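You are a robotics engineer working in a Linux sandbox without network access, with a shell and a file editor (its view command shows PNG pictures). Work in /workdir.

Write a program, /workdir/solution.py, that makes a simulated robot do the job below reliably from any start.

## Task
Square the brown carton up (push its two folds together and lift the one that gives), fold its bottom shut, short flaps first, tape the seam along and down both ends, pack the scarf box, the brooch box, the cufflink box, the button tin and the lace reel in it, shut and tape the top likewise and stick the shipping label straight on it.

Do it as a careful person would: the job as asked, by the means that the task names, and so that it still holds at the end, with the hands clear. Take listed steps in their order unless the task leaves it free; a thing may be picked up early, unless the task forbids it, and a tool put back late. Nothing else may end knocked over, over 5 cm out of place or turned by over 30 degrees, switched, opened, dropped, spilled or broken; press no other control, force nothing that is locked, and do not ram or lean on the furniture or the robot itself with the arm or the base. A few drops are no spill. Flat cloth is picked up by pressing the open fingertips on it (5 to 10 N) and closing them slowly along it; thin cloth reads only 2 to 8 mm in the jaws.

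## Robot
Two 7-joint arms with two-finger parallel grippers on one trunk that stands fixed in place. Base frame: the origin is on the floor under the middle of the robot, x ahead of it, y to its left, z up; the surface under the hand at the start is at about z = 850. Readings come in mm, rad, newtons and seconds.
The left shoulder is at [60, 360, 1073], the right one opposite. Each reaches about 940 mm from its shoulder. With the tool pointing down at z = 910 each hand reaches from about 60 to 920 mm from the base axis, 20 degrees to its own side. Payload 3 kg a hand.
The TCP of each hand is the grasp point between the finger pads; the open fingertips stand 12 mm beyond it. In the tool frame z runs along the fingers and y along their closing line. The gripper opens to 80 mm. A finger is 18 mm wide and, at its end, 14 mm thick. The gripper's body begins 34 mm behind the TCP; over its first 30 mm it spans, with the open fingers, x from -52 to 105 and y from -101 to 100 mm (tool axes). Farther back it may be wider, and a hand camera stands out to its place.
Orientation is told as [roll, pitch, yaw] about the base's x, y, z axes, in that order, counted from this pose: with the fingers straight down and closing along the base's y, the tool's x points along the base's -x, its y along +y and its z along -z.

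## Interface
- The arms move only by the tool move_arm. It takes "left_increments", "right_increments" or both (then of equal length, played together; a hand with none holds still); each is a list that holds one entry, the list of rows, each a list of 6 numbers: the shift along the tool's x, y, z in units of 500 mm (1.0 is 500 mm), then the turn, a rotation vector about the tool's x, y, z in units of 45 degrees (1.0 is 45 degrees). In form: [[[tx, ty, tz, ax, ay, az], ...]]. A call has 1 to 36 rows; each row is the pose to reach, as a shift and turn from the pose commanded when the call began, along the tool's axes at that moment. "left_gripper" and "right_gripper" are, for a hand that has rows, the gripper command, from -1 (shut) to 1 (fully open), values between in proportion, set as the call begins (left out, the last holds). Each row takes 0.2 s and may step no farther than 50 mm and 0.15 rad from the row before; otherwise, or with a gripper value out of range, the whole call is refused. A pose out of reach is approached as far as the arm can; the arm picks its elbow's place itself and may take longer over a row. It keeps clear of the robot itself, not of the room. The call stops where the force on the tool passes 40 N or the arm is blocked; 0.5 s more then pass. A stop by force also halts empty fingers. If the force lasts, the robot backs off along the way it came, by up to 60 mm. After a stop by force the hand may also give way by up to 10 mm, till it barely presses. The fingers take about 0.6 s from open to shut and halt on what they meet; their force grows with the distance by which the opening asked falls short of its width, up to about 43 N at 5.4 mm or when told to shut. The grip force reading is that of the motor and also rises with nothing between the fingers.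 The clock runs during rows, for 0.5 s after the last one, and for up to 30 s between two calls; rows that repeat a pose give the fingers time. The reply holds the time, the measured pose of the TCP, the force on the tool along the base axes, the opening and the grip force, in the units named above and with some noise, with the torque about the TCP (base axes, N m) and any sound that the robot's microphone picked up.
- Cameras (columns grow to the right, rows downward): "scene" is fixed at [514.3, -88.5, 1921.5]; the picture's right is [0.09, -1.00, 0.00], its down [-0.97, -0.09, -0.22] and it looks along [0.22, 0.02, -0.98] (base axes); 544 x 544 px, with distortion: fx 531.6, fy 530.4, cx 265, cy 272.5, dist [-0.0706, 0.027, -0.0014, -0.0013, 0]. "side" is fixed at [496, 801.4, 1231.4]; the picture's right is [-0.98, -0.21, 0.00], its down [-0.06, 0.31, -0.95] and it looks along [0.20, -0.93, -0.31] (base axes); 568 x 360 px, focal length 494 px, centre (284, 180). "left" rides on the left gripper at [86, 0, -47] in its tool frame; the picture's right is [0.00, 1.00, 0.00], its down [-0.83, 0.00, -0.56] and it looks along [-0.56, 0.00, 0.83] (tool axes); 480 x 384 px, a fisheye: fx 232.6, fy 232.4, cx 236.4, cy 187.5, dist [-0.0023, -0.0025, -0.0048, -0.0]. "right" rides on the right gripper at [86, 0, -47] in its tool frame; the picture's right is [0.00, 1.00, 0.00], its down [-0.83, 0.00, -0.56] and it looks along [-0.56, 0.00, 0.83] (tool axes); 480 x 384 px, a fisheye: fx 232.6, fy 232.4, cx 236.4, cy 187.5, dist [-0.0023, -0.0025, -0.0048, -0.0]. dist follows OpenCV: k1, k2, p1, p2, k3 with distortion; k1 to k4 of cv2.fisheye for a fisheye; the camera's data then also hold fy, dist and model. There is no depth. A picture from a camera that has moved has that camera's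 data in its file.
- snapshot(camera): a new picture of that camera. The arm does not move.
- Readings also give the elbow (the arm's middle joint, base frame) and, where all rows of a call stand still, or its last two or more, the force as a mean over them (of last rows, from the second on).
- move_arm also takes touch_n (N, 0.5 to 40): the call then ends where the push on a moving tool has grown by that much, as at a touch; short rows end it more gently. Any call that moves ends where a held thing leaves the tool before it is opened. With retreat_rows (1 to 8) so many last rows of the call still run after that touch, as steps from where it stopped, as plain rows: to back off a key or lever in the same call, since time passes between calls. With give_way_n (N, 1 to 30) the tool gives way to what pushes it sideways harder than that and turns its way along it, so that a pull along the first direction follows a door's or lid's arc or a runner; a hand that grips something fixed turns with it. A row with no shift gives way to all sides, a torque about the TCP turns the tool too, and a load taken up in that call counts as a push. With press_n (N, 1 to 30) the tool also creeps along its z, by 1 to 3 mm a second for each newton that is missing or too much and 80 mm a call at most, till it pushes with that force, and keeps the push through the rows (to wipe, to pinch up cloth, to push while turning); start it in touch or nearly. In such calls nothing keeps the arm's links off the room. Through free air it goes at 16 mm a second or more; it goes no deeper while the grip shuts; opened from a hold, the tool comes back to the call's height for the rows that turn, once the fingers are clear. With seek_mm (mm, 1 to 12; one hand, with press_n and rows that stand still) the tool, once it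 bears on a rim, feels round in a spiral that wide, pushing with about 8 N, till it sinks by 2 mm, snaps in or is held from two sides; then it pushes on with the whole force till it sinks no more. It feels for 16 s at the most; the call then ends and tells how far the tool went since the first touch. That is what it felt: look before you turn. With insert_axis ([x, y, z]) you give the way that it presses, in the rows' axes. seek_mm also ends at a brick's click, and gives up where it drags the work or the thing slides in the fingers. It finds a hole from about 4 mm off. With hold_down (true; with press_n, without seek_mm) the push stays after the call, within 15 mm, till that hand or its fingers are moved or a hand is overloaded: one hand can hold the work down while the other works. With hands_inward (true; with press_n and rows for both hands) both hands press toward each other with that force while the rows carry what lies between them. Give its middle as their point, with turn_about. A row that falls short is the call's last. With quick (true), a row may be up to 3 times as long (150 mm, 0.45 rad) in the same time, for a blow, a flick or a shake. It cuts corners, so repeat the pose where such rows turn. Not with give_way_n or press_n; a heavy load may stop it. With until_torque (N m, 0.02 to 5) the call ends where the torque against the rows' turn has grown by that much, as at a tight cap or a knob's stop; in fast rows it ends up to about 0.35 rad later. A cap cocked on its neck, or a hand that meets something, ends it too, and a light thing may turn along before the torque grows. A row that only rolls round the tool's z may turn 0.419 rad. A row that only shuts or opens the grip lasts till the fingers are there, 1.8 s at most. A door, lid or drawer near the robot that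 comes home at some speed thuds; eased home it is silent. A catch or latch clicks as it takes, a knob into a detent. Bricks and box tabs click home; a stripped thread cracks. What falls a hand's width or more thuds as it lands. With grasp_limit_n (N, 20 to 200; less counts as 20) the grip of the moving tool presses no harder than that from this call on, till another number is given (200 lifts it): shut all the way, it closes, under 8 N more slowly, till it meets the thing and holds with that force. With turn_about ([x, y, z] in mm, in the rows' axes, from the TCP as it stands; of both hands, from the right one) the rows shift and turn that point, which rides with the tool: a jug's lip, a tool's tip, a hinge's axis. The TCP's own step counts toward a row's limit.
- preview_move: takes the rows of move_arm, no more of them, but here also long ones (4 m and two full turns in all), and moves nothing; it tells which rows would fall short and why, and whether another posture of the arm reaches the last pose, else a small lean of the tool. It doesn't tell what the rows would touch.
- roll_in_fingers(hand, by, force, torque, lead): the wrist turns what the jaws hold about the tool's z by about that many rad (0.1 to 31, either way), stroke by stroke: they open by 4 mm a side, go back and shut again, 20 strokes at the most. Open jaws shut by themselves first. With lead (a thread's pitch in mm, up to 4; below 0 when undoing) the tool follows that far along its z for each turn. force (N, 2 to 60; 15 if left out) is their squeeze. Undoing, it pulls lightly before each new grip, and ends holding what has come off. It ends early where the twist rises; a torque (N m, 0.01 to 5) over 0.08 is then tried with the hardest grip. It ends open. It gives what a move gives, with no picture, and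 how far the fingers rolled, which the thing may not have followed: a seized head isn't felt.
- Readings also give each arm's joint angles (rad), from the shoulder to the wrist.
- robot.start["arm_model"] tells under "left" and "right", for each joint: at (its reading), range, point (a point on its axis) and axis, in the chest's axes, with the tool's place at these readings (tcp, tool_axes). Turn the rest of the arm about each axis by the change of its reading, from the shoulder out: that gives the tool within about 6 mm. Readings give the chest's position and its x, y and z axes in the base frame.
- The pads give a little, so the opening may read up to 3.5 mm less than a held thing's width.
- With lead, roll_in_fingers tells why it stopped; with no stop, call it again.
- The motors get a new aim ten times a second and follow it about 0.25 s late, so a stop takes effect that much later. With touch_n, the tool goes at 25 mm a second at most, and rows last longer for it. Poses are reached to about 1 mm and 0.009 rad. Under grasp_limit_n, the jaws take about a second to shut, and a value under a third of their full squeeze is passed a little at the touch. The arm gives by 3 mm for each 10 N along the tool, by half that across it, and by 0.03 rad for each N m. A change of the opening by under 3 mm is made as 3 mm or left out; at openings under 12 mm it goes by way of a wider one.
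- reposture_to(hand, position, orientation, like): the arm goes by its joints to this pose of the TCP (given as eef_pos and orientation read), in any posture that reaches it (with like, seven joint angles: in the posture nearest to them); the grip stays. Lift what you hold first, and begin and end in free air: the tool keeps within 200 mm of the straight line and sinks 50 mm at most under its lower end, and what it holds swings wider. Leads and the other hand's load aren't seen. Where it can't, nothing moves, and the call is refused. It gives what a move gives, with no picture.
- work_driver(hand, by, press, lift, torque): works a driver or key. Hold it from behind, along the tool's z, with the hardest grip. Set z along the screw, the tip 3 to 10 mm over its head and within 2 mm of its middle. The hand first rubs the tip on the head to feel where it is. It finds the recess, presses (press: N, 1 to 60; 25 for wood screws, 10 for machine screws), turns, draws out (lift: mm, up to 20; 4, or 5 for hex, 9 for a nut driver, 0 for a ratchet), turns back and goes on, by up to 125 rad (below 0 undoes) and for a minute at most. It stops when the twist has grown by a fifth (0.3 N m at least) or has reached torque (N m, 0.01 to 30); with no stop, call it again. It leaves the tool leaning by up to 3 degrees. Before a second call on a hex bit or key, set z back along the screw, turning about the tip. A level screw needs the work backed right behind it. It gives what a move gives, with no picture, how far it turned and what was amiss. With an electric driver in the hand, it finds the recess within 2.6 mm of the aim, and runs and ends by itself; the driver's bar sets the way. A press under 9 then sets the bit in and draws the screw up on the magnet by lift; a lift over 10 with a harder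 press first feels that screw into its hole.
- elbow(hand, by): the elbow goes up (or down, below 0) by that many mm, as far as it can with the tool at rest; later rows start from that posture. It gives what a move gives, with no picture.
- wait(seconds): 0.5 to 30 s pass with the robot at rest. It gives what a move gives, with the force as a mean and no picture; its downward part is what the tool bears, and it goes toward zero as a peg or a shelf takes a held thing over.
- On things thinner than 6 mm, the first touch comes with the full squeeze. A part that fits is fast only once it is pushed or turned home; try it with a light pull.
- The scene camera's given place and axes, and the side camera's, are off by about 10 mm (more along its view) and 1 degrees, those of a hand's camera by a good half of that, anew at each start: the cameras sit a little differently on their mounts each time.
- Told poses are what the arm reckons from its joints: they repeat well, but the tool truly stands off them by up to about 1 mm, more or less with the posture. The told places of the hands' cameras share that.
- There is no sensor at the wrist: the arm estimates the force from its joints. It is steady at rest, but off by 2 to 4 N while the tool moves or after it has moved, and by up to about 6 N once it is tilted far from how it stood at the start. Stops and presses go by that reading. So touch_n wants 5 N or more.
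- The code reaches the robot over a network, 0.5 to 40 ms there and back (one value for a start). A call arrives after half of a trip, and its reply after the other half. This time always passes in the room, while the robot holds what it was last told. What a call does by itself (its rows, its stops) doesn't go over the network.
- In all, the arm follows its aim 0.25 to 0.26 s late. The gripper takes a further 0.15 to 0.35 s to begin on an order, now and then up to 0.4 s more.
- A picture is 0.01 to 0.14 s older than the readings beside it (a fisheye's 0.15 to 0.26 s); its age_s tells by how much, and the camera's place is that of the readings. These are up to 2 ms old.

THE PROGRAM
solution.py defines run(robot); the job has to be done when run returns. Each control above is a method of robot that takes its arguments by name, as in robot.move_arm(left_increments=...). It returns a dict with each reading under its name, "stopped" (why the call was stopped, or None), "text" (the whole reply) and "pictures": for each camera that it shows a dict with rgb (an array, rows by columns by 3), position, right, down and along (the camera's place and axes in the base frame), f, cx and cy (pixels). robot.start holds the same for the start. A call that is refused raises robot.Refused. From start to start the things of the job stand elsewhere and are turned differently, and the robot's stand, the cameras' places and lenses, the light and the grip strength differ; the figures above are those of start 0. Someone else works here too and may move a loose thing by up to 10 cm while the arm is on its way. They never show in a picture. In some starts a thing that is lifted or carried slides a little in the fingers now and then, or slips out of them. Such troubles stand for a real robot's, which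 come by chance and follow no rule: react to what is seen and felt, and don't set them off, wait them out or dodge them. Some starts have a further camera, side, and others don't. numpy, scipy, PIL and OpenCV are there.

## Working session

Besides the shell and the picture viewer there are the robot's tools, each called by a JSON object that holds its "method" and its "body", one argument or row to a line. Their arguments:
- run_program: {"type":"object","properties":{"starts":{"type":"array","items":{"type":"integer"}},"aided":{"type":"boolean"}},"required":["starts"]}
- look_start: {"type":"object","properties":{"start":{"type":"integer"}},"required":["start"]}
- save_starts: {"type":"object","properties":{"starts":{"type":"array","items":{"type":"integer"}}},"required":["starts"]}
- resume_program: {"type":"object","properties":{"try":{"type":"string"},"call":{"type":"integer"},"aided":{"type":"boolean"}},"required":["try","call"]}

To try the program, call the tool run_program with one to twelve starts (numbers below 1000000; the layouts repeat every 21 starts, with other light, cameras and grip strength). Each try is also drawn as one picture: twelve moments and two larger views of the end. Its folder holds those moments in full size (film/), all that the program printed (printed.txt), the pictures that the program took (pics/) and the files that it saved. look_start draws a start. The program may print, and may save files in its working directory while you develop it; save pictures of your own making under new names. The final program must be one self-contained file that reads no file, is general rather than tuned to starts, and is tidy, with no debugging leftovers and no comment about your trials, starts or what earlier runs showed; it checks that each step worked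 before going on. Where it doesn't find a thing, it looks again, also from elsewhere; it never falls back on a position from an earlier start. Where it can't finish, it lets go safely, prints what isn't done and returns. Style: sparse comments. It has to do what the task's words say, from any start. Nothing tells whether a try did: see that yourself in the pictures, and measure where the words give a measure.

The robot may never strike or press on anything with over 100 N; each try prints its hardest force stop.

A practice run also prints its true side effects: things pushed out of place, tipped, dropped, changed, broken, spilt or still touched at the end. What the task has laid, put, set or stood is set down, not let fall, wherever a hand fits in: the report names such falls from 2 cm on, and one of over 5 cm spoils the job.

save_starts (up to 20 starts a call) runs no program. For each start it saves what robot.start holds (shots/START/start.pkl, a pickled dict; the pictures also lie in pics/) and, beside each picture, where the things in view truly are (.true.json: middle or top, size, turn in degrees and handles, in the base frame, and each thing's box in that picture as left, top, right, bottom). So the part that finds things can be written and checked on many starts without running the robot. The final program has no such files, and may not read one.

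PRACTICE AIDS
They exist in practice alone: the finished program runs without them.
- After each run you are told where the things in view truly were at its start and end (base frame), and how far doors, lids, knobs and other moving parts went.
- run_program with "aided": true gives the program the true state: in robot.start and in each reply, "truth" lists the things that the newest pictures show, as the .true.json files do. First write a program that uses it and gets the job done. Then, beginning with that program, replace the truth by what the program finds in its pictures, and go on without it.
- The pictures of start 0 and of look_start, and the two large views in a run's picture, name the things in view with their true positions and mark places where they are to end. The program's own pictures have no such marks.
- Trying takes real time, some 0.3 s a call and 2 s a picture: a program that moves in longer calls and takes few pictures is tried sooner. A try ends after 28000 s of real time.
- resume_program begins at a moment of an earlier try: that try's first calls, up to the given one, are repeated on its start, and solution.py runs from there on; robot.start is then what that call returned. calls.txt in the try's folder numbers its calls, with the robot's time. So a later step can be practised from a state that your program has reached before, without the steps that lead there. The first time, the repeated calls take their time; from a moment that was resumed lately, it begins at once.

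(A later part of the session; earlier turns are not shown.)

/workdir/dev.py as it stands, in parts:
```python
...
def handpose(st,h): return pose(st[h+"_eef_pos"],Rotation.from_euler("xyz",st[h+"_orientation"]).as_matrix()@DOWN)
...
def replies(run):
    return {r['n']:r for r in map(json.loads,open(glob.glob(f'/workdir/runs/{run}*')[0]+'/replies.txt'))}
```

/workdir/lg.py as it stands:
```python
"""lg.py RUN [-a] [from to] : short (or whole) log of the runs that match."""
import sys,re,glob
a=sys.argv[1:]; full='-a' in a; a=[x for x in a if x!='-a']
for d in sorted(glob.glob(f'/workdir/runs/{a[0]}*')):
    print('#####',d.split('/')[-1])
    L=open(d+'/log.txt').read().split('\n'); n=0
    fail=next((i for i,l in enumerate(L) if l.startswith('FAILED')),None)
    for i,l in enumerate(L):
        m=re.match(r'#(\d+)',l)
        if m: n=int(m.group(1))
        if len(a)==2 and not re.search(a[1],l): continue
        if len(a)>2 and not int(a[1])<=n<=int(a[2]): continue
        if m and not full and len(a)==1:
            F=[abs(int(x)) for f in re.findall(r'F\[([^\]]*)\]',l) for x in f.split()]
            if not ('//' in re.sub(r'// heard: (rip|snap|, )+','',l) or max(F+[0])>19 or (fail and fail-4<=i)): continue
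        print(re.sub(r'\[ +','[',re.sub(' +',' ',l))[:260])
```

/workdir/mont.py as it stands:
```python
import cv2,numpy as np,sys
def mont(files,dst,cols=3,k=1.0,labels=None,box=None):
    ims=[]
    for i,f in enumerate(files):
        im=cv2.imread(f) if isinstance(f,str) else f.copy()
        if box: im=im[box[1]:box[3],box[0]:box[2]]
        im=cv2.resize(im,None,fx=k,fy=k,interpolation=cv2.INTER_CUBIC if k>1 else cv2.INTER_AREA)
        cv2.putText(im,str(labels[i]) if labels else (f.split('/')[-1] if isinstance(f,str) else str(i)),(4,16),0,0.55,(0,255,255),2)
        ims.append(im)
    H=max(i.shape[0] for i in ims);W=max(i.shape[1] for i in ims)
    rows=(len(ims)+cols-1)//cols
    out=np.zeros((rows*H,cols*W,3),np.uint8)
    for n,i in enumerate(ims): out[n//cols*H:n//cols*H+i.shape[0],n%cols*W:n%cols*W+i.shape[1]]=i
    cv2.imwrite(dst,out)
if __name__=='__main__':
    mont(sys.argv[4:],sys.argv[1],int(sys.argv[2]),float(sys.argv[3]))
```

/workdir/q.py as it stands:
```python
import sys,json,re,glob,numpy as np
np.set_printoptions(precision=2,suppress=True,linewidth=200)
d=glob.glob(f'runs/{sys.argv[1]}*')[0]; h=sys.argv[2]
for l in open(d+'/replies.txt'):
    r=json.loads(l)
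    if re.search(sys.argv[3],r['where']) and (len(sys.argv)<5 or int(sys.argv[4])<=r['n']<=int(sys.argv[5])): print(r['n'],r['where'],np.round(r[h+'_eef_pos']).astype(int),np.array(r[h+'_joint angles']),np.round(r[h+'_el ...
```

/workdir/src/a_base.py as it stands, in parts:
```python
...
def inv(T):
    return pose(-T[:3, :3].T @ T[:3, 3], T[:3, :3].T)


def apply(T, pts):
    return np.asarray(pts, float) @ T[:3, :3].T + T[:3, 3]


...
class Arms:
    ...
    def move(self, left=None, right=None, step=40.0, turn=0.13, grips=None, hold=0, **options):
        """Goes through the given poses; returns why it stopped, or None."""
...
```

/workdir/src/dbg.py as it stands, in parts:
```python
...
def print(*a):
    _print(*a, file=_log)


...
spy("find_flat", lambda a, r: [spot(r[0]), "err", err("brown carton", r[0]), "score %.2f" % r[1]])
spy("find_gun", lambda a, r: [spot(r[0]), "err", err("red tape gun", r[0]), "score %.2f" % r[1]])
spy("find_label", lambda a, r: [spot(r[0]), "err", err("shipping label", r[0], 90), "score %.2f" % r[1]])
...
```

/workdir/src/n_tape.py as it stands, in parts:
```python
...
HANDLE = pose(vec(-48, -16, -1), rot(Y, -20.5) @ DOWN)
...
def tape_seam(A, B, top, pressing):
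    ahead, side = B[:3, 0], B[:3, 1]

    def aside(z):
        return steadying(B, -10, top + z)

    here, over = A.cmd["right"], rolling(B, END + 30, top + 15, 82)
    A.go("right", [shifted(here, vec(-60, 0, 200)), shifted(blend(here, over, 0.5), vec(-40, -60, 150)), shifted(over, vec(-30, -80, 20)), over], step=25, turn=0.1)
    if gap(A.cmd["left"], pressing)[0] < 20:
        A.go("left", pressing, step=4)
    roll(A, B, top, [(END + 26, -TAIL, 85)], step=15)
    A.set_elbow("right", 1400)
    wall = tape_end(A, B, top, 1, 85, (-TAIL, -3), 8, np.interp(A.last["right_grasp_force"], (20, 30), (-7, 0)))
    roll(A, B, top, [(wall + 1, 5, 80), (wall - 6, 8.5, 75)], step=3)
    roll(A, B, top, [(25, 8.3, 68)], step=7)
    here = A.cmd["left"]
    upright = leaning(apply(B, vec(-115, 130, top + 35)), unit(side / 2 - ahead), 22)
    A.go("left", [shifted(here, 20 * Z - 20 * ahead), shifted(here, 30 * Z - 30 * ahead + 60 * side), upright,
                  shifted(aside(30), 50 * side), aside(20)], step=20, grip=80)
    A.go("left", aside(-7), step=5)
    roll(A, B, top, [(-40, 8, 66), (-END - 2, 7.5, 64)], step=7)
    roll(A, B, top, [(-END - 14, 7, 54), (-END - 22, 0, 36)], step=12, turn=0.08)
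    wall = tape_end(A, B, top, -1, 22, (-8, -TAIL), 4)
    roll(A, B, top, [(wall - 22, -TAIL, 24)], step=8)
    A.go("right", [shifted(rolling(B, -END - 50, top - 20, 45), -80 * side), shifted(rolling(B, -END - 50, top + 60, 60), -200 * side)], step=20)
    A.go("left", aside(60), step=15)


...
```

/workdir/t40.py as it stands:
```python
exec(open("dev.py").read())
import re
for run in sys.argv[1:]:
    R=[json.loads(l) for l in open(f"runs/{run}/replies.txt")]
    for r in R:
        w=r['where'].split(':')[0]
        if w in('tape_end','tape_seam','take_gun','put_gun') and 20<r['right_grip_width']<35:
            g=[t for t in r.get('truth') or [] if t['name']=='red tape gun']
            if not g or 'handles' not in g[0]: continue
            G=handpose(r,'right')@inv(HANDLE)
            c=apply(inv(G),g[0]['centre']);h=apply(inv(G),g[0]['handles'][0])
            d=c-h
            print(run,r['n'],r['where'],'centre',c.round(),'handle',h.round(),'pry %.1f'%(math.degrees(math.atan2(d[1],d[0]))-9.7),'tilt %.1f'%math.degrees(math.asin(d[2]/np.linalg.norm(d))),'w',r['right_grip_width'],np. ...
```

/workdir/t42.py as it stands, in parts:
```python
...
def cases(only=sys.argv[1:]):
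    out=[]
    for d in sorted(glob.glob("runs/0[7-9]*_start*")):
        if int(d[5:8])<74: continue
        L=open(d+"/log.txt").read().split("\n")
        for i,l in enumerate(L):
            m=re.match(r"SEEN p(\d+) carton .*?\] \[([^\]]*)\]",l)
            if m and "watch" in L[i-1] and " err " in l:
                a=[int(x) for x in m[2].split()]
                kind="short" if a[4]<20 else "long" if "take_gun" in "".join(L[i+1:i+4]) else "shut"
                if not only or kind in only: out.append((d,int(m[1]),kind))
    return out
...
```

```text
truly, at the end (base frame, mm): brown carton middle [661.0, -117.0, 902.0], turned 170.0 degrees; scarf box middle [672.0, -58.0, 868.0], turned 81.0 degrees; brown carton inside top [674.0, -41.0, 858.0], turned 170.0 degrees; brooch box middle [667.0, -86.0, 895.0], turned -10.0 degrees; cufflink box middle [677.0, -30.0, 897.0], turned -9.0 degrees; button tin middle [667.0, -86.0, 923.0], turned 23.0 degrees; lace reel middle [676.0, -32.0, 927.0], turned 8.0 degrees; shipping label middle [664.0, -68.0, 955.0], turned -100.0 degrees; brown carton front top flap middle [668.0, -79.0, 953.0], turned to 90.2 degrees (shut 90.0, open 0.0); brown carton right top flap middle [601.0, -28.0, 949.0], turned to 89.9 degrees (shut 90.0, open 0.0); brown carton back top flap middle [679.0, -3.0, 953.0], turned to 90.3 degrees (shut 90.0, open 0.0); brown carton left top flap middle [746.0, -54.0, 949.0], turned to 89.9 degrees (shut 90.0, open 0.0); brown carton right wall middle [563.0, -22.0, 903.0], turned to 89.2 degrees (shut 90.0, open 0.0); brown carton back wall middle [686.0, 35.0, 903.0], turned to 90.8 degrees (shut 90.0, open 0.0); brown carton front bottom flap middle [668.0, -79.0, 852.0], turned to 89.9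 degrees (shut 90.0, open 0.0); brown carton left wall middle [784.0, -60.0, 903.0], turned to 89.2 degrees (shut 90.0, open 0.0)
truly, parts that move: brown carton front bottom flap turns from 90 (shut) to 0 (open) degrees: 0 at the start, -68.1 to 90.3 on the way, 89.9 at the end; brown carton left bottom flap turns from 90 (shut) to 0 (open) degrees: 0 at the start, -0.1 to 112.6 on the way, 89.7 at the end; brown carton back bottom flap turns from 90 (shut) to 0 (open) degrees: 0 at the start, -68 to 90.3 on the way, 89.9 at the end; brown carton right bottom flap turns from 90 (shut) to 0 (open) degrees: -0 at the start, -0 to 121.5 on the way, 89.7 at the end; brown carton left wall turns from 90 (shut) to 0 (open) degrees: 2 at the start, 2 to 135 on the way, 89.2 at the end; brown carton back wall turns from 90 (shut) to 0 (open) degrees: 178 at the start, 45 to 178 on the way, 90.8 at the end; brown carton left top flap turns from 90 (shut) to 0 (open) degrees: 0 at the start, -0.3 to 122.2 on the way, 89.9 at the end; brown carton right wall turns from 90 (shut) to 0 (open) degrees: 2 at the start, 2 to 135 on the way, 89.2 at the end

start 47: the program ran to its end; ended at 811 s after 396 calls; force stops 0; side effects: none; picture: runs/078_start47/film.png
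truly, at the start (base frame, mm): brown carton middle [722.0, -47.0, 852.0], turned -94.0 degrees; scarf box middle [768.0, 334.0, 872.0], turned -44.0 degrees; brown carton inside top [677.0, -44.0, 928.0], turned -94.0 degrees; brooch box middle [674.0, 305.0, 871.0], turned -44.0 degrees; cufflink box middle [744.0, 239.0, 873.0], turned -44.0 degrees; button tin middle [617.0, 245.0, 873.0], turned -44.0 degrees; lace reel middle [686.0, 179.0, 873.0], turned -44.0 degrees; shipping label middle [865.0, -373.0, 925.0], turned -93.0 degrees; brown carton back bottom flap middle [623.0, -191.0, 861.0], turned to 0.0 degrees (shut 90.0, open 0.0); brown carton back wall middle [712.0, -197.0, 861.0], turned to 178.0 degrees (shut 90.0, open 0.0); brown carton right bottom flap middle [625.0, -226.0, 854.0], turned to -0.0 degrees (shut 90.0, open 0.0); brown carton right wall middle [710.0, -232.0, 854.0], turned to 2.0 degrees (shut 90.0, open 0.0); order board middle [709.0, 272.0, 854.0], turned -44.0 degrees; brown carton back top flap middle [801.0, -202.0, 861.0], turned to 0.0 degrees (shut 90.0, open 0.0); brown carton front bottom flap middle [633.0, -41.0, 852.0], turned to 0.0 degrees (shut 90.0, open 0.0); brown carton right top flap middle [794.0, -237.0, 854.0], turned to -0.0 degrees (shut 90.0, open 0.0)
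truly, at the end (base frame, mm): brown carton middle [655.0, -116.0, 902.0], turned 170.0 degrees; scarf box middle [666.0, -59.0, 868.0], turned 81.0 degrees; brown carton inside top [669.0, -41.0, 858.0], turned 170.0 degrees; brooch box middle [661.0, -88.0, 895.0], turned -10.0 degrees; cufflink box middle [671.0, -32.0, 897.0], turned -10.0 degrees; button tin middle [661.0, -85.0, 923.0], turned -3.0 degrees; lace reel middle [675.0, -35.0, 927.0], turned -7.0 degrees; shipping label middle [660.0, -68.0, 955.0], turned -100.0 degrees; brown carton front top flap middle [662.0, -79.0, 953.0], turned to 90.2 degrees (shut 90.0, open 0.0); brown carton right top flap middle [596.0, -28.0, 949.0], turned to 89.9 degrees (shut 90.0, open 0.0); brown carton back top flap middle [675.0, -3.0, 953.0], turned to 90.2 degrees (shut 90.0, open 0.0); brown carton left top flap middle [741.0, -54.0, 949.0], turned to 89.9 degrees (shut 90.0, open 0.0); brown carton right wall middle [558.0, -21.0, 903.0], turned to 89.7 degrees (shut 90.0, open 0.0); brown carton back wall middle [681.0, 35.0, 903.0], turned to 90.3 degrees (shut 90.0, open 0.0); brown carton front bottom flap middle [662.0, -79.0, 852.0], turned to 89.9 degrees (shut 90.0, open 0.0); brown carton left wall middle [779.0, -60.0, 903.0], turned to 89.7 degrees (shut 90.0, open 0.0)
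truly, parts that move: brown carton back bottom flap turns from 90 (shut) to 0 (open) degrees: 0 at the start, -67.9 to 90.3 on the way, 89.9 at the end; brown carton back wall turns from 90 (shut) to 0 (open) degrees: 178 at the start, 45 to 178 on the way, 90.3 at the end; brown carton right bottom flap turns from 90 (shut) to 0 (open) degrees: -0 at the start, -0 to 119.5 on the way, 89.7 at the end; brown carton right wall turns from 90 (shut) to 0 (open) degrees: 2 at the start, 2 to 135 on the way, 89.7 at the end; brown carton back top flap turns from 90 (shut) to 0 (open) degrees: 0 at the start, -80.9 to 90.3 on the way, 90.2 at the end; brown carton front bottom flap turns from 90 (shut) to 0 (open) degrees: 0 at the start, -67.7 to 90.3 on the way, 89.9 at the end; brown carton right top flap turns from 90 (shut) to 0 (open) degrees: -0 at the start, -1.3 to 116.3 on the way, 89.9 at the end; brown carton left bottom flap turns from 90 (shut) to 0 (open) degrees: 0 at the start, 0 to 112.5 on the way, 89.7 at the end
```

```bash
cd /workdir
sed -n '395,412p' runs/078_start41/log.txt | cut -c1-250 | grep -v "^SEEN" | head -8; grep -n "out of reach" runs/078_start41/log.txt | sed -n '1,6p' | cut -c1-330; python3 q.py 078_start41 right "stick_label|see_shut|watch" 0 430 | tail -8; echo; python3 lg.py 078_start44 "label|FAILED" | cut -c1-220; tail -12 runs/078_start45/log.txt | cut -c1-330
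```

```text
=== 8 label t=806.3
#390 808s take_label:1292 |r [610 -122 1162] F[0 0 0] w79.8 :: W89 at [666 -38 903] 170
#391 811s take_label:1292 reposture_to |r [707 -420 1158] F[1 1 2] w79.8 q[-1. 0.1 0.7 2.2 -1. -0.2 -0.8] :: W89 at [666 -38 902] 170
#392 813s take_label:1295 |r [767 -421 1058] F[0 0 1] w79.8 :: W89 at [666 -38 902] 170
#394 814s take_label:1296 |r [807 -422 948] F[0 0 1] w43.8 :: W90 at [667 -38 903] 170
#395 816s take_label:1297 |r [838 -422 937] F[0 1 2] w43.8 :: W90 at [667 -38 903] 170
#396 818s take_label:1299 |r [838 -422 947] F[1 0 8] w0.3 g30 :: W90 at [667 -38 903] 170
#397 821s take_label:1301 |r [818 -422 997] F[0 1 0] w0.3 :: W90 at [667 -38 903] 170
144:#141 290s tape_seam:1069 elbow |l [589 -24 1043] F[1 2 12] w45.5 q[-0.6 0.9 1.6 2.1 -1.7 1.1 1.4] |r [828 -53 1165] F[-1 0 -3] w22.0 q[0.1 0.7 0.1 1.1 1.2 1.1 1.4] // right hand out of reach, approached as far as the arm can: row 1 :: W89 t[-0 - - -] at [669 -37 976] -7
366:#360 735s tape_seam:1069 elbow |l [588 -23 970] F[0 5 13] w46.2 q[-0.5 0.8 1.3 2.1 -1.7 0.9 1.5] |r [820 -64 1093] F[0 0 -3] w22.0 q[0.1 0.7 0.1 1.3 1.3 1. 1.2] // right hand out of reach, approached as far as the arm can: row 1 :: W89 at [666 -38 903] 170
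409:#402 835s stick_label:1322 |l [721 18 969] F[-3 3 6] w80.1 |r [617 -48 987] F[0 1 1] w0.3 // right hand out of reach, approached as far as the arm can: row 6 (row 6: joint 5, 6 at its end (1 is at the shoulder); short by 3. :: W89 at [666 -38 903] 170
410:#403 836s stick_label:1322 |l [721 18 969] F[-3 2 6] w79.8 |r [617 -49 984] F[0 1 2] w0.3 // right hand out of reach, approached as far as the arm can: row 2 (row 2: joint 5, 6 at its end (1 is at the shoulder); short by 3. :: W89 at [666 -39 903] 170
411:#404 837s stick_label:1322 |l [721 18 969] F[-4 1 6] w79.8 |r [617 -49 982] F[1 0 5] w0.3 // right hand out of reach, approached as far as the arm can: row 2 (row 2: joint 5, 6 at its end (1 is at the shoulder); short by 4. :: W89 at [666 -39 903] 170
412:#405 838s stick_label:1322 |r [617 -49 982] F[-1 0 14] w0.3 // right hand out of reach, approached as far as the arm can: row 2 (row 2: joint 5, 6 at its end (1 is at the shoulder); short by 3. :: W89 at [666 -39 902] 170
423 stick_label:1325 [ 561  -46 1039] [ 1.49  0.52 -0.87  1.73  2.83 -0.57 -3.54] [ 139 -164 1322]
424 stick_label:1325 [ 560  -46 1040] [ 1.5   0.51 -0.87  1.73  2.83 -0.58 -3.54] [ 138 -165 1323]
425 stick_label:1325 [ 560  -46 1040] [ 1.5   0.51 -0.87  1.73  2.82 -0.58 -3.54] [ 138 -165 1323]
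426 stick_label:1325 [ 559  -47 1041] [ 1.5   0.51 -0.88  1.73  2.82 -0.58 -3.54] [ 137 -166 1324]
427 stick_label:1325 [ 558  -47 1041] [ 1.5   0.5  -0.87  1.73  2.81 -0.58 -3.54] [ 137 -166 1324]
428 stick_label:1326 [ 559  -46 1041] [ 1.5   0.5  -0.87  1.73  2.81 -0.58 -3.54] [ 137 -166 1324]
429 stick_label:1327 [ 558  -48 1051] [ 1.55  0.5  -0.94  1.74  2.86 -0.58 -3.59] [ 131 -167 1327]
430 stick_label:1327 [ 558  -49 1060] [ 1.55  0.48 -0.95  1.74  2.84 -0.58 -3.58] [ 130 -172 1331]

##### 078_start44
SEEN p10 label [981.1 -316.2 1.4] err [-2.9 1.8 0.4] score 0.67 cpu 0.5
=== 8 label t=782.7
#377 784s take_label:1292 |r [620 -122 1160] F[0 0 0] w79.8 :: W89 at [690 -39 903] 171
#378 787s take_label:1292 reposture_to |r [802 -310 1158] F[-3 -2 0] w79.8 q[-1.1 1.1 1.6 1.8 -2. 0.7 -0.5] :: W89 at [690 -39 902] 171
#379 789s take_label:1295 |r [864 -310 1057] F[0 0 1] w79.8 :: W89 at [690 -39 902] 171
SEEN p46 label [985.5 -317.4 1.8] err [1.5 0.6 0.8] score 0.74 cpu 0.1
#381 791s take_label:1296 |r [908 -311 947] F[-2 -2 1] w43.8 :: W89 at [690 -39 902] 171
#382 793s take_label:1297 |r [937 -311 937] F[-2 -1 1] w43.8 :: W89 at [690 -39 902] 171
#383 795s take_label:1299 |r [939 -311 946] F[1 -1 5] w0.4 g35 :: W89 at [690 -39 902] 171
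#384 797s take_label:1301 |r [918 -311 998] F[-1 0 -1] w0.4 :: W89 at [690 -39 902] 171
#385 800s take_label:1303 |r [877 -311 1087] F[-2 -1 0] w0.4 :: W89 at [690 -39 902] 171
#386 805s stick_label:1319 |l [743 18 994] F[0 -1 -2] w80.0 |r [635 -46 1071] F[-1 -1 0] w0.4 :: W89 at [690 -39 903] 171
#387 807s stick_label:1320 |l [743 18 971] F[0 0 3] w80.0 :: W89 at [690 -39 903] 171
#388 810s stick_label:1321 |r [638 -47 998] F[-2 -1 -1] w0.4 :: W89 at [690 -39 903] 171
#389 813s stick_label:1322 |r [642 -48 980] F[-1 0 1] w0.4 :: W89 at [690 -39 903] 171
#390 815s stick_label:1323 |r [642 -48 981] F[1 -1 1] w14.4 :: W89 at [690 -39 903] 171
#391 817s stick_label:1325 |r [586 -38 1049] F[-2 2 0] w14.4 :: W89 at [690 -39 903] 171
#392 820s stick_label:1326 |l [730 223 1169] F[1 -2 -2] w80.0 :: W89 at [690 -39 903] 170
#393 821s stick_label:1327 |r [585 -38 1158] F[-1 0 0] w14.4 :: W89 at [690 -39 902] 170
#394 824s stick_label:1327 reposture_to |r [634 -56 1158] F[-1 0 0] w14.4 q[0. 0.3 0.6 1.5 -0.2 1.4 0.8] :: W89 at [690 -39 902] 171
#395 825s stick_label:1328 |r [634 -56 997] F[-1 -1 -1] w30.4 :: W89 at [691 -34 903] 168
#396 827s stick_label:1330 |r [634 -56 968] F[-2 0 10] w30.2 :: W89 at [691 -34 902] 168
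#397 828s stick_label:1331 |r [634 -56 974] F[0 1 0] w30.4 :: W89 at [691 -34 903] 168
#398 831s stick_label:1330 |r [678 -63 968] F[-4 -2 9] w30.2 :: W89 at [691 -34 902] 168
#399 832s stick_label:1331 |r [678 -64 975] F[-1 0 0] w30.4 :: W89 at [691 -34 903] 168
#400 834s stick_label:1330 |r [722 -71 968] F[-4 -1 8] w30.2 :: W89 at [691 -34 902] 168
#401 835s stick_label:1331 |r [722 -71 974] F[-2 0 0] w30.4 :: W89 at [691 -34 903] 168
#402 836s stick_label:1332 |r [679 -65 1066] F[-1 0 0] w30.4 :: W89 at [691 -34 903] 168
SEEN p48 label [638.6 -8.6 -12.1] err [-108. -14.1 -68.1] score 0.35 cpu 0.1
FAILED ['main:1677', 'label:1468'] the label isn't seen lying straight on the carton
#161 333s put_gun:1016 |l [678 -13 1044] F[6 0 15] w78.8 |r [621 -464 879] F[1 1 1] w21.8 :: W89 at [677 -78 976] -2
#162 336s put_gun:1017 |l [678 -13 1044] F[7 0 15] w78.8 |r [620 -464 879] F[1 1 1] w45.1 :: W89 at [677 -78 976] -2
#163 337s put_gun:1019 |l [678 -13 1044] F[6 -1 15] w78.8 |r [621 -464 905] F[1 0 1] w45.1 :: W89 at [677 -78 976] -2
#164 338s grip_handle:967 |l [678 -13 1044] F[6 0 14] w78.8 |r [621 -464 902] F[1 0 1] w45.1 :: W89 at [677 -78 976] -2
#165 340s grip_handle:967 |l [678 -13 1044] F[7 0 15] w78.8 |r [621 -464 902] F[0 0 2] w21.8 g26 :: W89 at [677 -78 976] -2
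#166 344s drag_gun:974 |l [678 -13 1044] F[7 0 14] w78.8 |r [684 -530 902] F[0 0 0] w21.8 :: W89 at [677 -78 976] -2
#167 345s drag_gun:975 |l [678 -13 1044] F[6 0 15] w78.8 |r [684 -530 902] F[0 0 0] w44.8 :: W89 at [677 -78 976] -2
#168 347s put_gun:1023 |l [678 -13 1044] F[6 0 15] w78.8 |r [684 -530 1002] F[1 0 0] w44.8 :: W89 at [677 -78 976] -2
#169 348s let_go:1498 |l [678 -13 1044] F[6 0 14] w78.8 :: W89 at [677 -78 976] -2
#170 355s let_go:1501 |l [521 250 1165] F[1 -2 -1] w79.9 :: W89 at [676 -75 976] -2
#171 356s let_go:1498 |r [684 -530 1002] F[0 0 1] w69.9 :: W89 at [676 -75 976] -2
#172 363s let_go:1501 |r [521 -300 1169] F[2 1 0] w69.9 :: W89 t[-0 - 1 -] at [677 -75 976] -2
```

```bash
cd /workdir && grep -n FAILED runs/078_start45/log.txt | cut -c1-400; python3 lg.py 078_start45 "tape_seam|tape_end" | tail -12 | cut -c1-260;  python3 q.py 078_start45 right "tape_seam|tape_end" 140 160 | tail -7; python3 q.py 078_start45 left "tape_seam" 140 160 | tail -2; for s in 38 41 42 43 44 46 47 52 56; do echo $s; python3 q.py 078_start$s right "take_label:129[25]|take_label:1303|stick_label:13(19|21)" 0 402 | cut -c1-100; done; tail -n 1 runs/078_start41/log.txt | cut -c1-400
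```

```text
159:FAILED ['main:1677', 'tape_bottom:1438', 'tape:1606', 'tape:1430', 'with_gun:1006', '<lambda>:1430', 'tape_seam:1080'] no tape sticks to the carton's end
#145 304s tape_end:1044 |l [678 -12 1044] F[9 1 14] w78.8 |r [400 -50 1121] F[-1 2 6] w24.1 :: W89 at [678 -77 976] -2
#146 308s tape_end:1046 |l [678 -12 1044] F[8 0 15] w78.8 |r [410 -51 1075] F[0 4 8] w29.6 // heard: rip :: W89 at [678 -77 976] -2
#147 309s tape_end:1049 |l [678 -12 1044] F[9 0 14] w78.8 |r [380 -48 1075] F[1 3 7] w30.0 :: W89 at [678 -77 977] -2
#148 310s tape_end:1043 |l [678 -12 1044] F[8 -1 14] w78.8 |r [381 -49 1119] F[1 3 -1] w22.6 :: W89 at [677 -77 976] -2
#149 312s tape_end:1044 |l [678 -12 1044] F[9 -1 14] w78.8 |r [399 -50 1119] F[-7 2 0] w23.7 :: W89 at [677 -77 976] -2
#150 315s tape_end:1046 |l [678 -12 1044] F[8 0 14] w78.8 |r [407 -51 1072] F[-5 2 -1] w25.2 // heard: snap :: W89 at [677 -77 976] -2
#151 316s tape_end:1049 |l [678 -12 1044] F[8 0 14] w78.8 |r [381 -49 1073] F[1 2 -1] w25.2 :: W89 at [677 -78 976] -2
#152 318s tape_end:1043 |l [678 -12 1044] F[7 0 14] w78.8 |r [380 -49 1120] F[1 2 0] w25.2 :: W89 at [677 -78 976] -2
#153 320s tape_end:1044 |l [678 -12 1044] F[7 0 15] w78.8 |r [400 -50 1120] F[0 3 -1] w25.2 :: W89 at [677 -78 976] -2
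#154 323s tape_end:1046 |l [678 -12 1044] F[7 0 14] w78.8 |r [416 -52 1072] F[-6 3 -1] w26.6 :: W89 at [677 -78 976] -2
#155 324s tape_end:1049 |l [678 -13 1044] F[8 0 14] w78.8 |r [380 -49 1073] F[2 2 -1] w26.6 :: W89 at [677 -78 976] -2
FAILED ['main:1677', 'tape_bottom:1438', 'tape:1606', 'tape:1430', 'with_gun:1006', '<lambda>:1430', 'tape_seam:1080'] no tape sticks to the carton's end
149 tape_end:1044 [ 399  -50 1119] [ 0.07 -0.65  0.53  2.81  2.29  0.92 -0.29] [ -78 -329 1367]
150 tape_end:1046 [ 407  -51 1072] [ 0.03 -0.51  0.56  2.83  2.37  0.99 -0.46] [ -35 -319 1383]
151 tape_end:1049 [ 381  -49 1073] [ 0.09 -0.6   0.57  2.89  2.43  0.97 -0.46] [ -64 -326 1373]
152 tape_end:1043 [ 380  -49 1120] [ 0.12 -0.72  0.54  2.86  2.33  0.9  -0.31] [ -99 -337 1358]
153 tape_end:1044 [ 400  -50 1120] [ 0.08 -0.65  0.53  2.82  2.3   0.93 -0.33] [ -77 -329 1368]
154 tape_end:1046 [ 416  -52 1072] [ 0.02 -0.48  0.55  2.81  2.35  0.99 -0.48] [ -24 -319 1386]
155 tape_end:1049 [ 380  -49 1073] [ 0.09 -0.6   0.58  2.89  2.43  0.98 -0.47] [ -65 -325 1373]
142 tape_seam:1078 [ 676  -13 1045] [-0.56  1.45  1.67  1.57 -1.02  1.14 -0.71] [ 369  456 1120]
143 tape_seam:1079 [ 676  -13 1045] [-0.56  1.45  1.67  1.57 -1.02  1.14 -0.71] [ 369  456 1120]
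38
371 take_label:1292 [ 614 -124 1159] [ 0.27  0.07  0.12  1.78  0.04  1.2  -0.56] [ 156 -323 1383]
372 take_label:1292 [ 731 -328 1158] [-0.97  0.19  0.91  1.98 -1.61 -0.02 -0.15] [ 176 -415 1373]
373 take_label:1295 [ 790 -324 1057] [-0.84  0.6   0.91  1.78 -2.11  0.2   0.11] [ 256 -481 1304]
379 take_label:1303 [ 802 -322 1087] [-0.8   0.57  0.87  1.74 -1.9   0.16 -0.07] [ 256 -471 1310]
380 stick_label:1319 [ 617  -47 1073] [-0.52  0.24  1.2   2.14 -1.66  0.86  0.41] [ 189 -345 1373]
382 stick_label:1321 [620 -48 999] [-0.45  0.45  1.13  2.11 -1.68  0.89  0.38] [ 245 -366 1342]
41
390 take_label:1292 [ 610 -122 1162] [ 0.41  0.06 -0.02  1.78  0.06  1.21 -0.59] [ 153 -321 1384]
391 take_label:1292 [ 707 -420 1158] [-0.97  0.09  0.71  2.18 -1.01 -0.23 -0.75] [ 155 -404 1382]
392 take_label:1295 [ 767 -421 1058] [-0.25  0.36  0.1   2.12 -0.3  -0.39 -1.4 ] [ 245 -399 1339]
398 take_label:1303 [ 777 -423 1088] [-0.32  0.34  0.17  2.07 -0.37 -0.31 -1.35] [ 237 -404 1344]
399 stick_label:1319 [ 613  -46 1074] [ 1.49  0.62 -0.82  1.71  2.25 -0.57 -2.96] [ 139 -135 1297]
401 stick_label:1321 [ 616  -46 1000] [ 1.26  0.65 -0.59  1.65  2.38 -0.57 -3.09] [ 179 -141 1284]
42
378 take_label:1292 [ 615 -148 1159] [ 0.35  0.05 -0.01  1.8   0.06  1.21 -0.64] [ 152 -327 1385]
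379 take_label:1292 [ 714 -416 1157] [-1.16  0.15  0.92  2.14 -1.08 -0.21 -0.75] [ 159 -422 1378]
380 take_label:1295 [ 774 -413 1058] [-0.32  0.39  0.17  2.09 -0.36 -0.38 -1.39] [ 250 -407 1335]
388 take_label:1295 [ 776 -414 1058] [-0.31  0.39  0.16  2.07 -0.41 -0.37 -1.34] [ 250 -408 1334]
394 take_label:1303 [ 751 -418 1088] [-0.55  0.29  0.39  2.15 -0.45 -0.33 -1.35] [ 217 -419 1353]
395 stick_label:1319 [ 619  -72 1074] [ 1.4   0.5  -0.69  1.86  1.94 -0.57 -2.72] [ 148 -165 1319]
397 stick_label:1321 [ 622  -72 1001] [ 1.18  0.56 -0.49  1.77  2.15 -0.53 -2.94] [ 184 -163 1303]
43
386 take_label:1292 [ 616 -138 1160] [ 0.37  0.06 -0.    1.79  0.06  1.2  -0.61] [ 154 -324 1384]
387 take_label:1292 [ 692 -435 1158] [-1.19  0.19  0.87  1.97 -1.86 -0.3  -0.04] [ 160 -439 1374]
388 take_label:1295 [ 752 -429 1057] [-1.24  0.73  1.14  1.87 -2.15  0.1  -0.13] [ 209 -559 1285]
394 take_label:1303 [ 764 -429 1088] [-1.17  0.64  1.06  1.84 -1.91  0.04 -0.28] [ 212 -536 1303]
395 stick_label:1319 [ 620  -63 1072] [-0.72  0.32  1.38  2.17 -1.76  0.88  0.41] [ 198 -373 1369]
397 stick_label:1321 [ 623  -64 1000] [-0.59  0.53  1.25  2.14 -1.75  0.92  0.35] [ 254 -396 1334]
44
377 take_label:1292 [ 620 -122 1160] [ 0.2   0.09  0.19  1.75  0.04  1.22 -0.58] [ 164 -323 1380]
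378 take_label:1292 [ 802 -310 1158] [-1.12  1.08  1.59  1.8  -1.96  0.74 -0.5 ] [ 256 -574 1223]
379 take_label:1295 [ 864 -310 1057] [-0.92  1.24  1.41  1.59 -2.16  0.66 -0.45] [ 309 -551 1163]
385 take_label:1303 [ 877 -311 1087] [-0.88  1.23  1.43  1.52 -2.07  0.66 -0.54] [ 315 -541 1168]
386 stick_label:1319 [ 635  -46 1071] [-0.7   0.88  1.58  2.13 -2.05  1.34  0.26] [ 299 -452 1276]
388 stick_label:1321 [638 -47 998] [-0.64  0.98  1.48  2.1  -2.    1.3   0.24] [ 323 -454 1242]
46
383 take_label:1292 [ 614 -122 1158] [ 0.35  0.07  0.04  1.77  0.06  1.21 -0.57] [ 158 -321 1382]
384 take_label:1292 [ 701 -366 1158] [-0.88  0.07  0.7   2.03 -1.78 -0.13  0.09] [ 154 -391 1384]
385 take_label:1295 [ 760 -367 1057] [-0.87  0.47  0.83  1.85 -2.28  0.13  0.37] [ 231 -466 1330]
391 take_label:1303 [ 772 -367 1087] [-0.79  0.43  0.74  1.81 -2.07  0.07  0.21] [ 231 -454 1335]
392 stick_label:1319 [ 617  -49 1072] [-0.45  0.19  1.1   2.15 -1.67  0.78  0.43] [ 179 -336 1376]
394 stick_label:1321 [620 -50 999] [-0.39  0.39  1.03  2.12 -1.66  0.8   0.38] [ 233 -355 1350]
47
368 take_label:1292 [ 610 -124 1159] [ 0.35  0.06  0.05  1.8   0.05  1.2  -0.58] [ 153 -323 1384]
369 take_label:1292 [ 685 -352 1157] [ 0.09 -0.01 -0.24  2.09 -1.82 -0.09  0.2 ] [ 139 -373 1390]
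370 take_label:1295 [ 745 -355 1058] [-0.14  0.29  0.09  1.82 -2.58  0.02  0.98] [ 229 -377 1352]
376 take_label:1303 [ 758 -356 1088] [ 0.01  0.3  -0.1   1.75 -2.42 -0.06  0.86] [ 231 -367 1351]
377 stick_label:1319 [ 614  -50 1072] [ 0.54  0.09  0.06  2.15 -1.57  0.65  0.44] [ 151 -300 1381]
379 stick_label:1321 [618 -50 999] [ 0.58  0.21 -0.02  2.13 -1.45  0.54  0.38] [ 184 -281 1365]
52
368 take_label:1292 [ 614 -123 1160] [ 0.27  0.07  0.12  1.77  0.05  1.21 -0.58] [ 157 -322 1382]
369 take_label:1292 [ 663 -321 1157] [ 0.03 -0.04 -0.12  2.04 -2.25 -0.15  0.61] [ 131 -368 1392]
370 take_label:1295 [ 724 -317 1058] [-0.36  0.26  0.38  1.88 -2.75  0.03  1.08] [ 215 -385 1359]
376 take_label:1303 [ 736 -317 1089] [-0.45  0.27  0.44  1.83 -2.48 -0.03  0.78] [ 215 -395 1358]
377 stick_label:1319 [ 616  -48 1074] [ 0.03  0.1   0.58  2.15 -1.61  0.68  0.44] [ 160 -312 1380]
379 stick_label:1321 [ 620  -49 1000] [ 0.02  0.25  0.56  2.12 -1.55  0.63  0.39] [ 205 -313 1362]
56
375 take_label:1292 [ 609 -125 1159] [ 0.43  0.05 -0.04  1.81  0.06  1.19 -0.58] [ 150 -322 1385]
376 take_label:1292 [ 704 -420 1158] [-0.82  0.13  0.56  1.91 -2.09 -0.21  0.34] [ 167 -410 1377]
377 take_label:1295 [ 764 -421 1057] [-0.93  0.51  0.82  1.79 -2.34  0.06  0.37] [ 230 -487 1321]
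383 take_label:1303 [ 775 -421 1087] [-0.81  0.46  0.66  1.74 -2.14 -0.04  0.23] [ 234 -468 1328]
384 stick_label:1319 [ 612  -50 1072] [-0.45  0.17  1.1   2.16 -1.66  0.78  0.44] [ 173 -333 1378]
386 stick_label:1321 [ 615  -51 1000] [-0.39  0.37  1.04  2.14 -1.65  0.8   0.39] [ 229 -353 1352]
#1420 2243s let_go:1501 |r [528 -57 1142] F[0 2 2] w39.5 // right hand out of reach, approached as far as the arm can: row 1 (row 1: joint 5, 6, 7 at its end (1 is at the shoulder); short by :: W89 at [666 -39 903] 170
```

```bash
cd /workdir && python3 lg.py 078_start45 "tape_seam|tape_end|SEEN p1[6-9] carton" | head -22 | cut -c1-200; python3 t40.py 078_start45 | sed -n '8,16p' | cut -c12-; for s in 38 43 46 47 52 56 42; do python3 lg.py 078_start$s "stick_label:132[0-3]" | head -5 | tail -4| cut -c1-110 | sed -E 's/::.*//' | tr '\n' ' '; echo; done | cut -c1-330
```

```text
##### 078_start45
SEEN p16 carton [670.9 -79.6 -11.4] [85 59 63 -7 -36] score 0.35 err [0.9 1.5 0.4] [-0. -0. 0. -4. -3.] cpu 0.5
SEEN p17 carton [679.9 -78.5 -5.5] [86 90 90 96 87] score 0.41 err [4. 0.8 0.1] [-3. 0. 0. 6. -4.] cpu 0.2
#131 270s tape_seam:1065 |l [587 -63 1045] F[2 -2 12] w45.9 |r [829 -92 1231] F[0 1 -2] w21.8 :: W89 t[-0 - - -] at [674 -79 977] -6
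#132 271s tape_seam:1067 |l [587 -63 1045] F[3 -1 18] w45.9 :: W89 t[-0 - - -] at [675 -79 977] -6
#133 273s tape_seam:1068 |l [587 -63 1045] F[3 -1 18] w45.9 |r [834 -92 1162] F[0 2 -2] w21.8 :: W89 t[-0 - - -] at [675 -79 977] -6
#134 274s tape_seam:1069 elbow |l [587 -63 1045] F[2 -1 18] w45.9 q[-0.5 0.9 1.5 2. -1.6 1.1 1.4] |r [834 -92 1161] F[-1 2 -2] w21.8 q[-0. 0.8 0.3 1. 1.1 1.2 1.4] // right hand out of reach, approache
#135 274s tape_end:1043 |l [587 -63 1045] F[2 -1 18] w45.9 |r [834 -92 1161] F[-1 2 -1] w21.8 :: W89 t[-0 - - -] at [674 -79 977] -6
#136 276s tape_end:1044 |l [587 -63 1045] F[2 0 19] w45.9 |r [815 -90 1162] F[2 2 -2] w21.8 :: W89 t[-0 - - -] at [674 -79 977] -6
#137 280s tape_end:1046 |l [585 -64 1045] F[-1 0 18] w45.9 |r [806 -90 1213] F[6 2 -3] w22.9 // heard: rip, rip :: W89 t[-0 - - -] at [673 -79 978] -6
#138 283s tape_seam:1071 |l [588 -63 1045] F[6 -1 17] w45.9 |r [766 -85 1227] F[4 2 3] w22.6 // heard: rip :: W89 t[-0 - - -] at [675 -79 976] -6
#139 287s tape_seam:1072 |l [587 -63 1045] F[4 0 16] w45.9 |r [664 -75 1224] F[2 2 4] w24.8 // heard: rip :: W89 t[-0 - - -] at [675 -79 976] -6
#140 292s tape_seam:1075 |l [676 -13 1064] F[1 0 0] w79.9 |r [665 -75 1224] F[1 3 7] w24.4 :: W89 at [671 -80 976] -5
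#141 293s tape_seam:1077 |l [676 -13 1045] F[2 0 13] w79.9 |r [664 -75 1224] F[1 3 7] w24.4 :: W89 at [671 -80 976] -5
#142 299s tape_seam:1078 |l [676 -13 1045] F[1 1 13] w79.9 |r [512 -62 1219] F[1 1 5] w24.4 // heard: rip, rip, rip, rip :: W89 at [671 -79 976] -5
#143 301s tape_seam:1079 |l [676 -13 1045] F[1 1 14] w79.9 |r [413 -51 1166] F[-1 3 5] w23.7 // heard: rip :: W89 at [671 -79 976] -5
#144 303s tape_end:1043 |l [676 -13 1045] F[2 1 13] w79.9 |r [379 -49 1122] F[-6 3 6] w23.7 :: W89 at [671 -79 976] -5
#145 304s tape_end:1044 |l [678 -12 1044] F[9 1 14] w78.8 |r [400 -50 1121] F[-1 2 6] w24.1 :: W89 at [678 -77 976] -2
#146 308s tape_end:1046 |l [678 -12 1044] F[8 0 15] w78.8 |r [410 -51 1075] F[0 4 8] w29.6 // heard: rip :: W89 at [678 -77 976] -2
#147 309s tape_end:1049 |l [678 -12 1044] F[9 0 14] w78.8 |r [380 -48 1075] F[1 3 7] w30.0 :: W89 at [678 -77 977] -2
#148 310s tape_end:1043 |l [678 -12 1044] F[8 -1 14] w78.8 |r [381 -49 1119] F[1 3 -1] w22.6 :: W89 at [677 -77 976] -2
#149 312s tape_end:1044 |l [678 -12 1044] F[9 -1 14] w78.8 |r [399 -50 1119] F[-7 2 0] w23.7 :: W89 at [677 -77 976] -2
 137 tape_end:1046 centre [1. 5. 1.] handle [-91. -18.  -1.] pry 4.6 tilt 1.3 w 22.9 [ 5.8  1.6 -3.4] 2
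 138 tape_seam:1071 centre [2. 3. 1.] handle [-91. -18.  -1.] pry 3.0 tilt 1.4 w 22.6 [3.8 2.5 3.1] 1
 139 tape_seam:1072 centre [1. 8. 2.] handle [-90. -22.  -1.] pry 8.7 tilt 1.7 w 24.8 [1.7 2.3 4.5] 1
 140 tape_seam:1075 centre [1. 8. 2.] handle [-89. -21.  -1.] pry 8.2 tilt 1.8 w 24.4 [0.9 2.7 6.8] 0
 141 tape_seam:1077 centre [1. 8. 2.] handle [-89. -21.  -1.] pry 8.2 tilt 1.8 w 24.4 [1.2 2.6 7. ] 0
 142 tape_seam:1078 centre [1. 8. 1.] handle [-90. -21.  -1.] pry 8.2 tilt 1.3 w 24.4 [0.8 1.2 5.1] 4
 143 tape_seam:1079 centre [2. 7. 1.] handle [-89. -20.  -2.] pry 6.8 tilt 1.5 w 23.7 [-1.4  2.8  4.6] 1
 144 tape_end:1043 centre [1. 6. 1.] handle [-90. -20.  -2.] pry 6.6 tilt 1.5 w 23.7 [-5.9  2.9  6.2] 0
 145 tape_end:1044 centre [1. 7. 2.] handle [-90. -20.  -2.] pry 7.1 tilt 2.7 w 24.1 [-0.7  2.4  6.4] 0
#381 800s stick_label:1320 |l [730 15 970] F[-2 1 7] w80.0  #382 803s stick_label:1321 |l [730 15 970] F[-2 0 6] w80.0 |r [620 -48 999] F[-1 2 0] w0.4  #383 806s stick_label:1322 |l [730 15 970] F[-2 1 7] w80.0 |r [623 -49 982] F[-1 1 2] w0.4  #384 808s stick_label:1323 |l [730 15 970] F[-2 1 7] w80.0 |r [623 -49 982] F[-2 1 2] 
#396 830s stick_label:1320 |l [729 2 969] F[-2 0 9] w79.7  #397 833s stick_label:1321 |l [729 2 969] F[-3 1 10] w79.7 |r [623 -64 1000] F[1 -1 1] w0.4  #398 836s stick_label:1322 |l [729 2 969] F[-2 0 9] w79.7 |r [626 -64 985] F[-2 -4 10] w0.4  #399 838s stick_label:1323 |l [729 2 969] F[-2 0 9] w79.7 |r [627 -64 985] F[1 -1 2] 
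#393 811s stick_label:1320 |l [727 14 970] F[0 1 11] w80.1  #394 814s stick_label:1321 |l [727 14 970] F[0 1 12] w80.1 |r [620 -50 999] F[3 1 0] w0.3  #395 817s stick_label:1322 |l [727 14 970] F[0 0 11] w80.1 |r [624 -50 982] F[3 0 2] w0.3  #396 818s stick_label:1323 |l [727 14 970] F[0 1 11] w80.1 |r [624 -50 982] F[2 0 0] w14
#378 780s stick_label:1320 |l [724 14 970] F[0 0 6] w79.8  #379 783s stick_label:1321 |l [724 14 970] F[1 0 6] w79.8 |r [618 -50 999] F[0 1 0] w0.3  #380 786s stick_label:1322 |l [724 14 970] F[0 0 6] w79.8 |r [621 -50 982] F[-3 1 1] w0.3  #381 787s stick_label:1323 |l [724 14 970] F[0 0 7] w79.8 |r [621 -50 982] F[-2 0 0] w14.3
#378 786s stick_label:1320 |l [727 16 969] F[-2 -1 4] w79.9  #379 790s stick_label:1321 |r [620 -49 1000] F[2 0 0] w0.4  #380 792s stick_label:1322 |r [623 -50 983] F[1 -2 -1] w0.4  #381 794s stick_label:1323 |r [624 -49 983] F[2 0 -1] w14.4  
#385 809s stick_label:1320 |l [722 14 970] F[-1 3 10] w80.1  #386 812s stick_label:1321 |l [722 14 970] F[-1 3 9] w80.1 |r [615 -51 1000] F[0 4 4] w0.4  #387 815s stick_label:1322 |l [722 14 970] F[0 2 10] w80.1 |r [619 -51 982] F[-1 3 4] w0.4  #388 816s stick_label:1323 |l [722 14 970] F[0 2 9] w80.1 |r [619 -52 982] F[-2 2 3] 
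#396 822s stick_label:1320 |l [726 -7 969] F[-6 2 9] w79.8  #397 826s stick_label:1321 |l [726 -7 969] F[-6 1 10] w79.8 |r [622 -72 1001] F[2 2 -1] w0.5  #398 829s stick_label:1322 |l [726 -7 969] F[-6 1 9] w79.8 |r [626 -73 984] F[0 2 1] w0.2  #399 830s stick_label:1323 |l [726 -7 969] F[-6 2 9] w79.8 |r [626 -73 983] F[-1 2 -2
```

```bash
cd /workdir && cat > t43.py <<'E'
exec(open("dev.py").read())
for d in sorted(glob.glob("runs/0[7-9]*_start*")):
    if int(d[5:8])<int(sys.argv[1]): continue
    s="";gf=0
    for l in open(d+"/replies.txt"):
        if '"tape_' not in l[:60] and '"put_gun' not in l[:60]: continue
        r=json.loads(l);w=r['where'].split(':')[0]
        g=[t for t in r.get('truth') or [] if t['name']=='red tape gun']
        if not g or 'handles' not in g[0] or not 20<r['right_grip_width']<35: continue
        if w=='put_gun':
            if s: print(d[5:].replace("_start","/"),"g%.0f"%gf,s,"slid %.0f"%h[0]); s=""
            continue
        G=handpose(r,'right')@inv(HANDLE);gf=r['right_grasp_force']
        c=apply(inv(G),g[0]['centre']);h=apply(inv(G),g[0]['handles'][0]);e=c-h;h[0]+=94
        rip=len(re.findall(r'\brip\b',r['text']))
        if rip or s: s+=" %.0f"%(math.degrees(math.atan2(e[1],e[0]))-10.5)+"r"*rip+"S"*("snap" in r['text'])
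E
python3 t43.py 73
```

```text
073/24 g40  1rr 1r 3rr 3 3 3rrrr -1 -0 -2r -3r -0 -0S -0 slid 4
073/24 g40  0r 1rr 1 0rr 0 0 0rrrr 0 -0 0r -1rrS -1 -1S -0 slid 0
073/27 g24  1rr 2r 7rr 6 7 6rrrr -2 -2 -4r -7r -6 -2S -2 slid 5
073/27 g24  2rrrS 1r 4rr 4 4 4rrrr -3 -2 -4r -7rrS -7 -1S -1 slid 6
073/37 g31  1rr 1r 1rr 1 1 1rrrr -0 -0 -3r -6r -3 -1S -1 slid 1
073/37 g31  1r 2rrS 3r 3rr 3 3 2rrrr -1 -1 -1r -3rrS -2 -1S -1 slid 3
074/22 g39  0rr 0r 0rr 0 0 0rrrr -0 -0 -2r -2r -3 -2S -2 slid 1
074/22 g39  -0r 1rrS 0r -0rr 0 0 -0rrrr -1 0 -1r -2rrS -1 -1S -0 slid -2
074/23 g44  0rr 0r 0rr 0 -0 0rrrr 0 0 -1r -1r -1 -1S -1 slid -3
074/28 g37  0rr 0r 1rr 0 1 1rrrr -0 0 -1r -1r -1 -2S -1 slid 2
074/28 g37  -0r 1rrS 1r 1rr 1 1 1rrrr -0 -0 -1r -2rrS -2 -1S -1 slid 3
074/29 g27  1rr 1r 6rr 5 5 5rrrr -2 -1 -4r -6r -6 -0S -1 slid 5
074/29 g27  1r 2rrr -0 0rr 0 0 0rrrr -0 0 -1r -2rrS -3 -1S -1 slid -4
075/30 g30  0r 0 0 5 7rrS 0r -0rrr -0 -0 0rrr -0 -0 0 0 -0 1 -0 -0 -1 -0 0 -0rr -1 -0S -1 slid 0
075/30 g30  0r 1rrS 0r 0rr 0 0 -0rrrr -1 -0 -2r -4rrS -4 -1S -1 slid -0
075/32 g29  2rr 2r 1rr 1 1 -0rrrr -0 -0 -1r -1r -2 -1S -2 slid -2
075/32 g30  0r 1rrS 2r 5rr 4 4 4rrrr -1 -2 -2r -3rrrS -3 -1S -2 slid 2
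075/33 g32  1rr 1r 0rr 0 0 0rrrr -1 0 -2r -4r -2 -1S -1 slid -2
075/33 g32  0r 1rrS 0r 0rr 0 0 -0rrrr -0 -0 -2r -4rrS -2 -1S -1 slid 3
075/34 g41  0rr -0r 0rr 0 0 -0rrrr -0 0 -0r -1r -0 -1S -0 slid -3
075/34 g42  -0r 0rrS 0r 0rr 1 0 -0rrrr -1 -0 -0r -1rrS -1 -1S -0 slid 2
075/35 g39  1rr 0r 0rr 0 0 -0rrrr -0 -0 -1r -1r -1 -1S -1 slid -2
076/36 g30  1rr -0r 0rr -0 -0 -0rrrr -0 0 -3r -6r -6 -2S -1 slid -2
076/36 g30  0r 2rrS 2r 1rr 1 1 1rrrr 0 -0 -3r -4rrS -5 -1S -1 slid -0
076/39 g24  1rr 0r 1rr 0 0 0rrrr -0 -1 -4r -7r -7 -4S -3 slid 1
076/39 g24  1r 2rrS 3r 8rr 7 7 7rrrr -3 -2 -4r -6rrS -7 -3S -3 slid 6
076/40 g31  1rr 1r 4rr 4 4 4rrrr -1 -1 -4r -5r -5 -2S -2 slid 4
076/40 g31  0r 1rrr 0 0rr 0 0 0rrrr 0 -0 -1r -3rrS -3 -1S -1 slid -1
076/42 g44  1rr 0r 1rr 0 1 1rrrr -0 -1 -0r -1r -1 -1S -0 slid 3
076/42 g43  0r 0rrS 0r 3rr 2 2 3rrrr -1 -1 -1r -1rrS -1 -1S -0 slid 5
076/56 g29  1rr 1r 2rr 2 2 2rrrr -0 -1 -3r -6r -6 -3S -4 slid 2
077/38 g22  8rr 2r 8r 8 8 8rrrr -2r -2 -7r -16r -16 -4S -4 slid 11
078/38 g21  8rr 2r 9r 9 9 9rrrr -3r -3 -7 -8 -8 -9 -9 -12r -12 -3S -3 slid 10
078/38 g21  1r 9rS 2r 4rr 4 4 4rrrr -2 -1 -4r -7rrS -7 -2S -3 slid 3
078/41 g30  1rr 0r 0rr 0 0 0rrrr -0 0 -3r -5r -5 -2S -2 slid -1
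078/41 g30  0r 1rrS 0r 0rr 0 0 0rrrr -0 -0 -2r -4rrS -5 -2S -2 slid -1
078/42 g44  0rr -1r -0rr 1 0 0rrrr 0 -0 -1r -2r -2 -1S -1 slid -2
078/42 g44  -0r 1rrS 1r 1rr 1 1 1rrrr -0 -0 -0r -1rrS -1 -0S -0 slid 2
078/43 g34  1rr 1r 1rr 0 0 0rrrr -1 -0 -3r -4r -4 -1S -2 slid -2
078/43 g34  1rrrS 0r 0rr 1 1 -1rrrr 0 -0 -1r -3rrS -3 -2S -1 slid -0
078/44 g34  1rr 0r 5rr 4 4 4rrrr -1 -1 -2r -3r -2 -2S -1 slid 3
078/44 g35  0r 1rrS 1r 2rr 2 2 2rrrr -1 -1 -2r -2rrS -3 -1S -1 slid 3
078/45 g27  4rr 2r 8r 7 7 7rrrr 6r 6 6 19r 20 -3 -5 -9S -9 -9 -9 -13 -13 slid 10
078/46 g44  0rr -0r -0rr 0 0 -0rrrr -1 0 -0r -1r -1 -0S -1 slid 1
078/46 g44  -0rr 0r 0rr 0 1 -0rrrr 0 0 -1r -2rrS -3 -1S -0 slid 1
078/47 g28  4rr 2r 1rr 1 0 0rrrr 0 -0 -1r -2r -3 -1S -1 slid -1
078/47 g29  1r 3rrS 1rr 1rr 1 1 -0rrrr -0 -1 -1r -4rrS -4 -1S 0 slid -1
078/52 g34  1rr 1r -0rr 0 -0 -0rrrr 0 0 -1r -2r -2 -1S -1 slid -2
078/52 g34  0rrS 0rr -1 -0rr -0 -0 0rrrr 0 -0 -1r -3rrS -3 -1S -2 slid -2
078/56 g29  1rr 1r 5rr 4 4 4rrrr -1 -1 -5r -6r -7 -4S -4 slid 3
078/56 g29  1r 1rrS -0r 0rr 0 0 -0rrrr -0 -0 -1r -5rrS -5 -3S -3 slid -2
```

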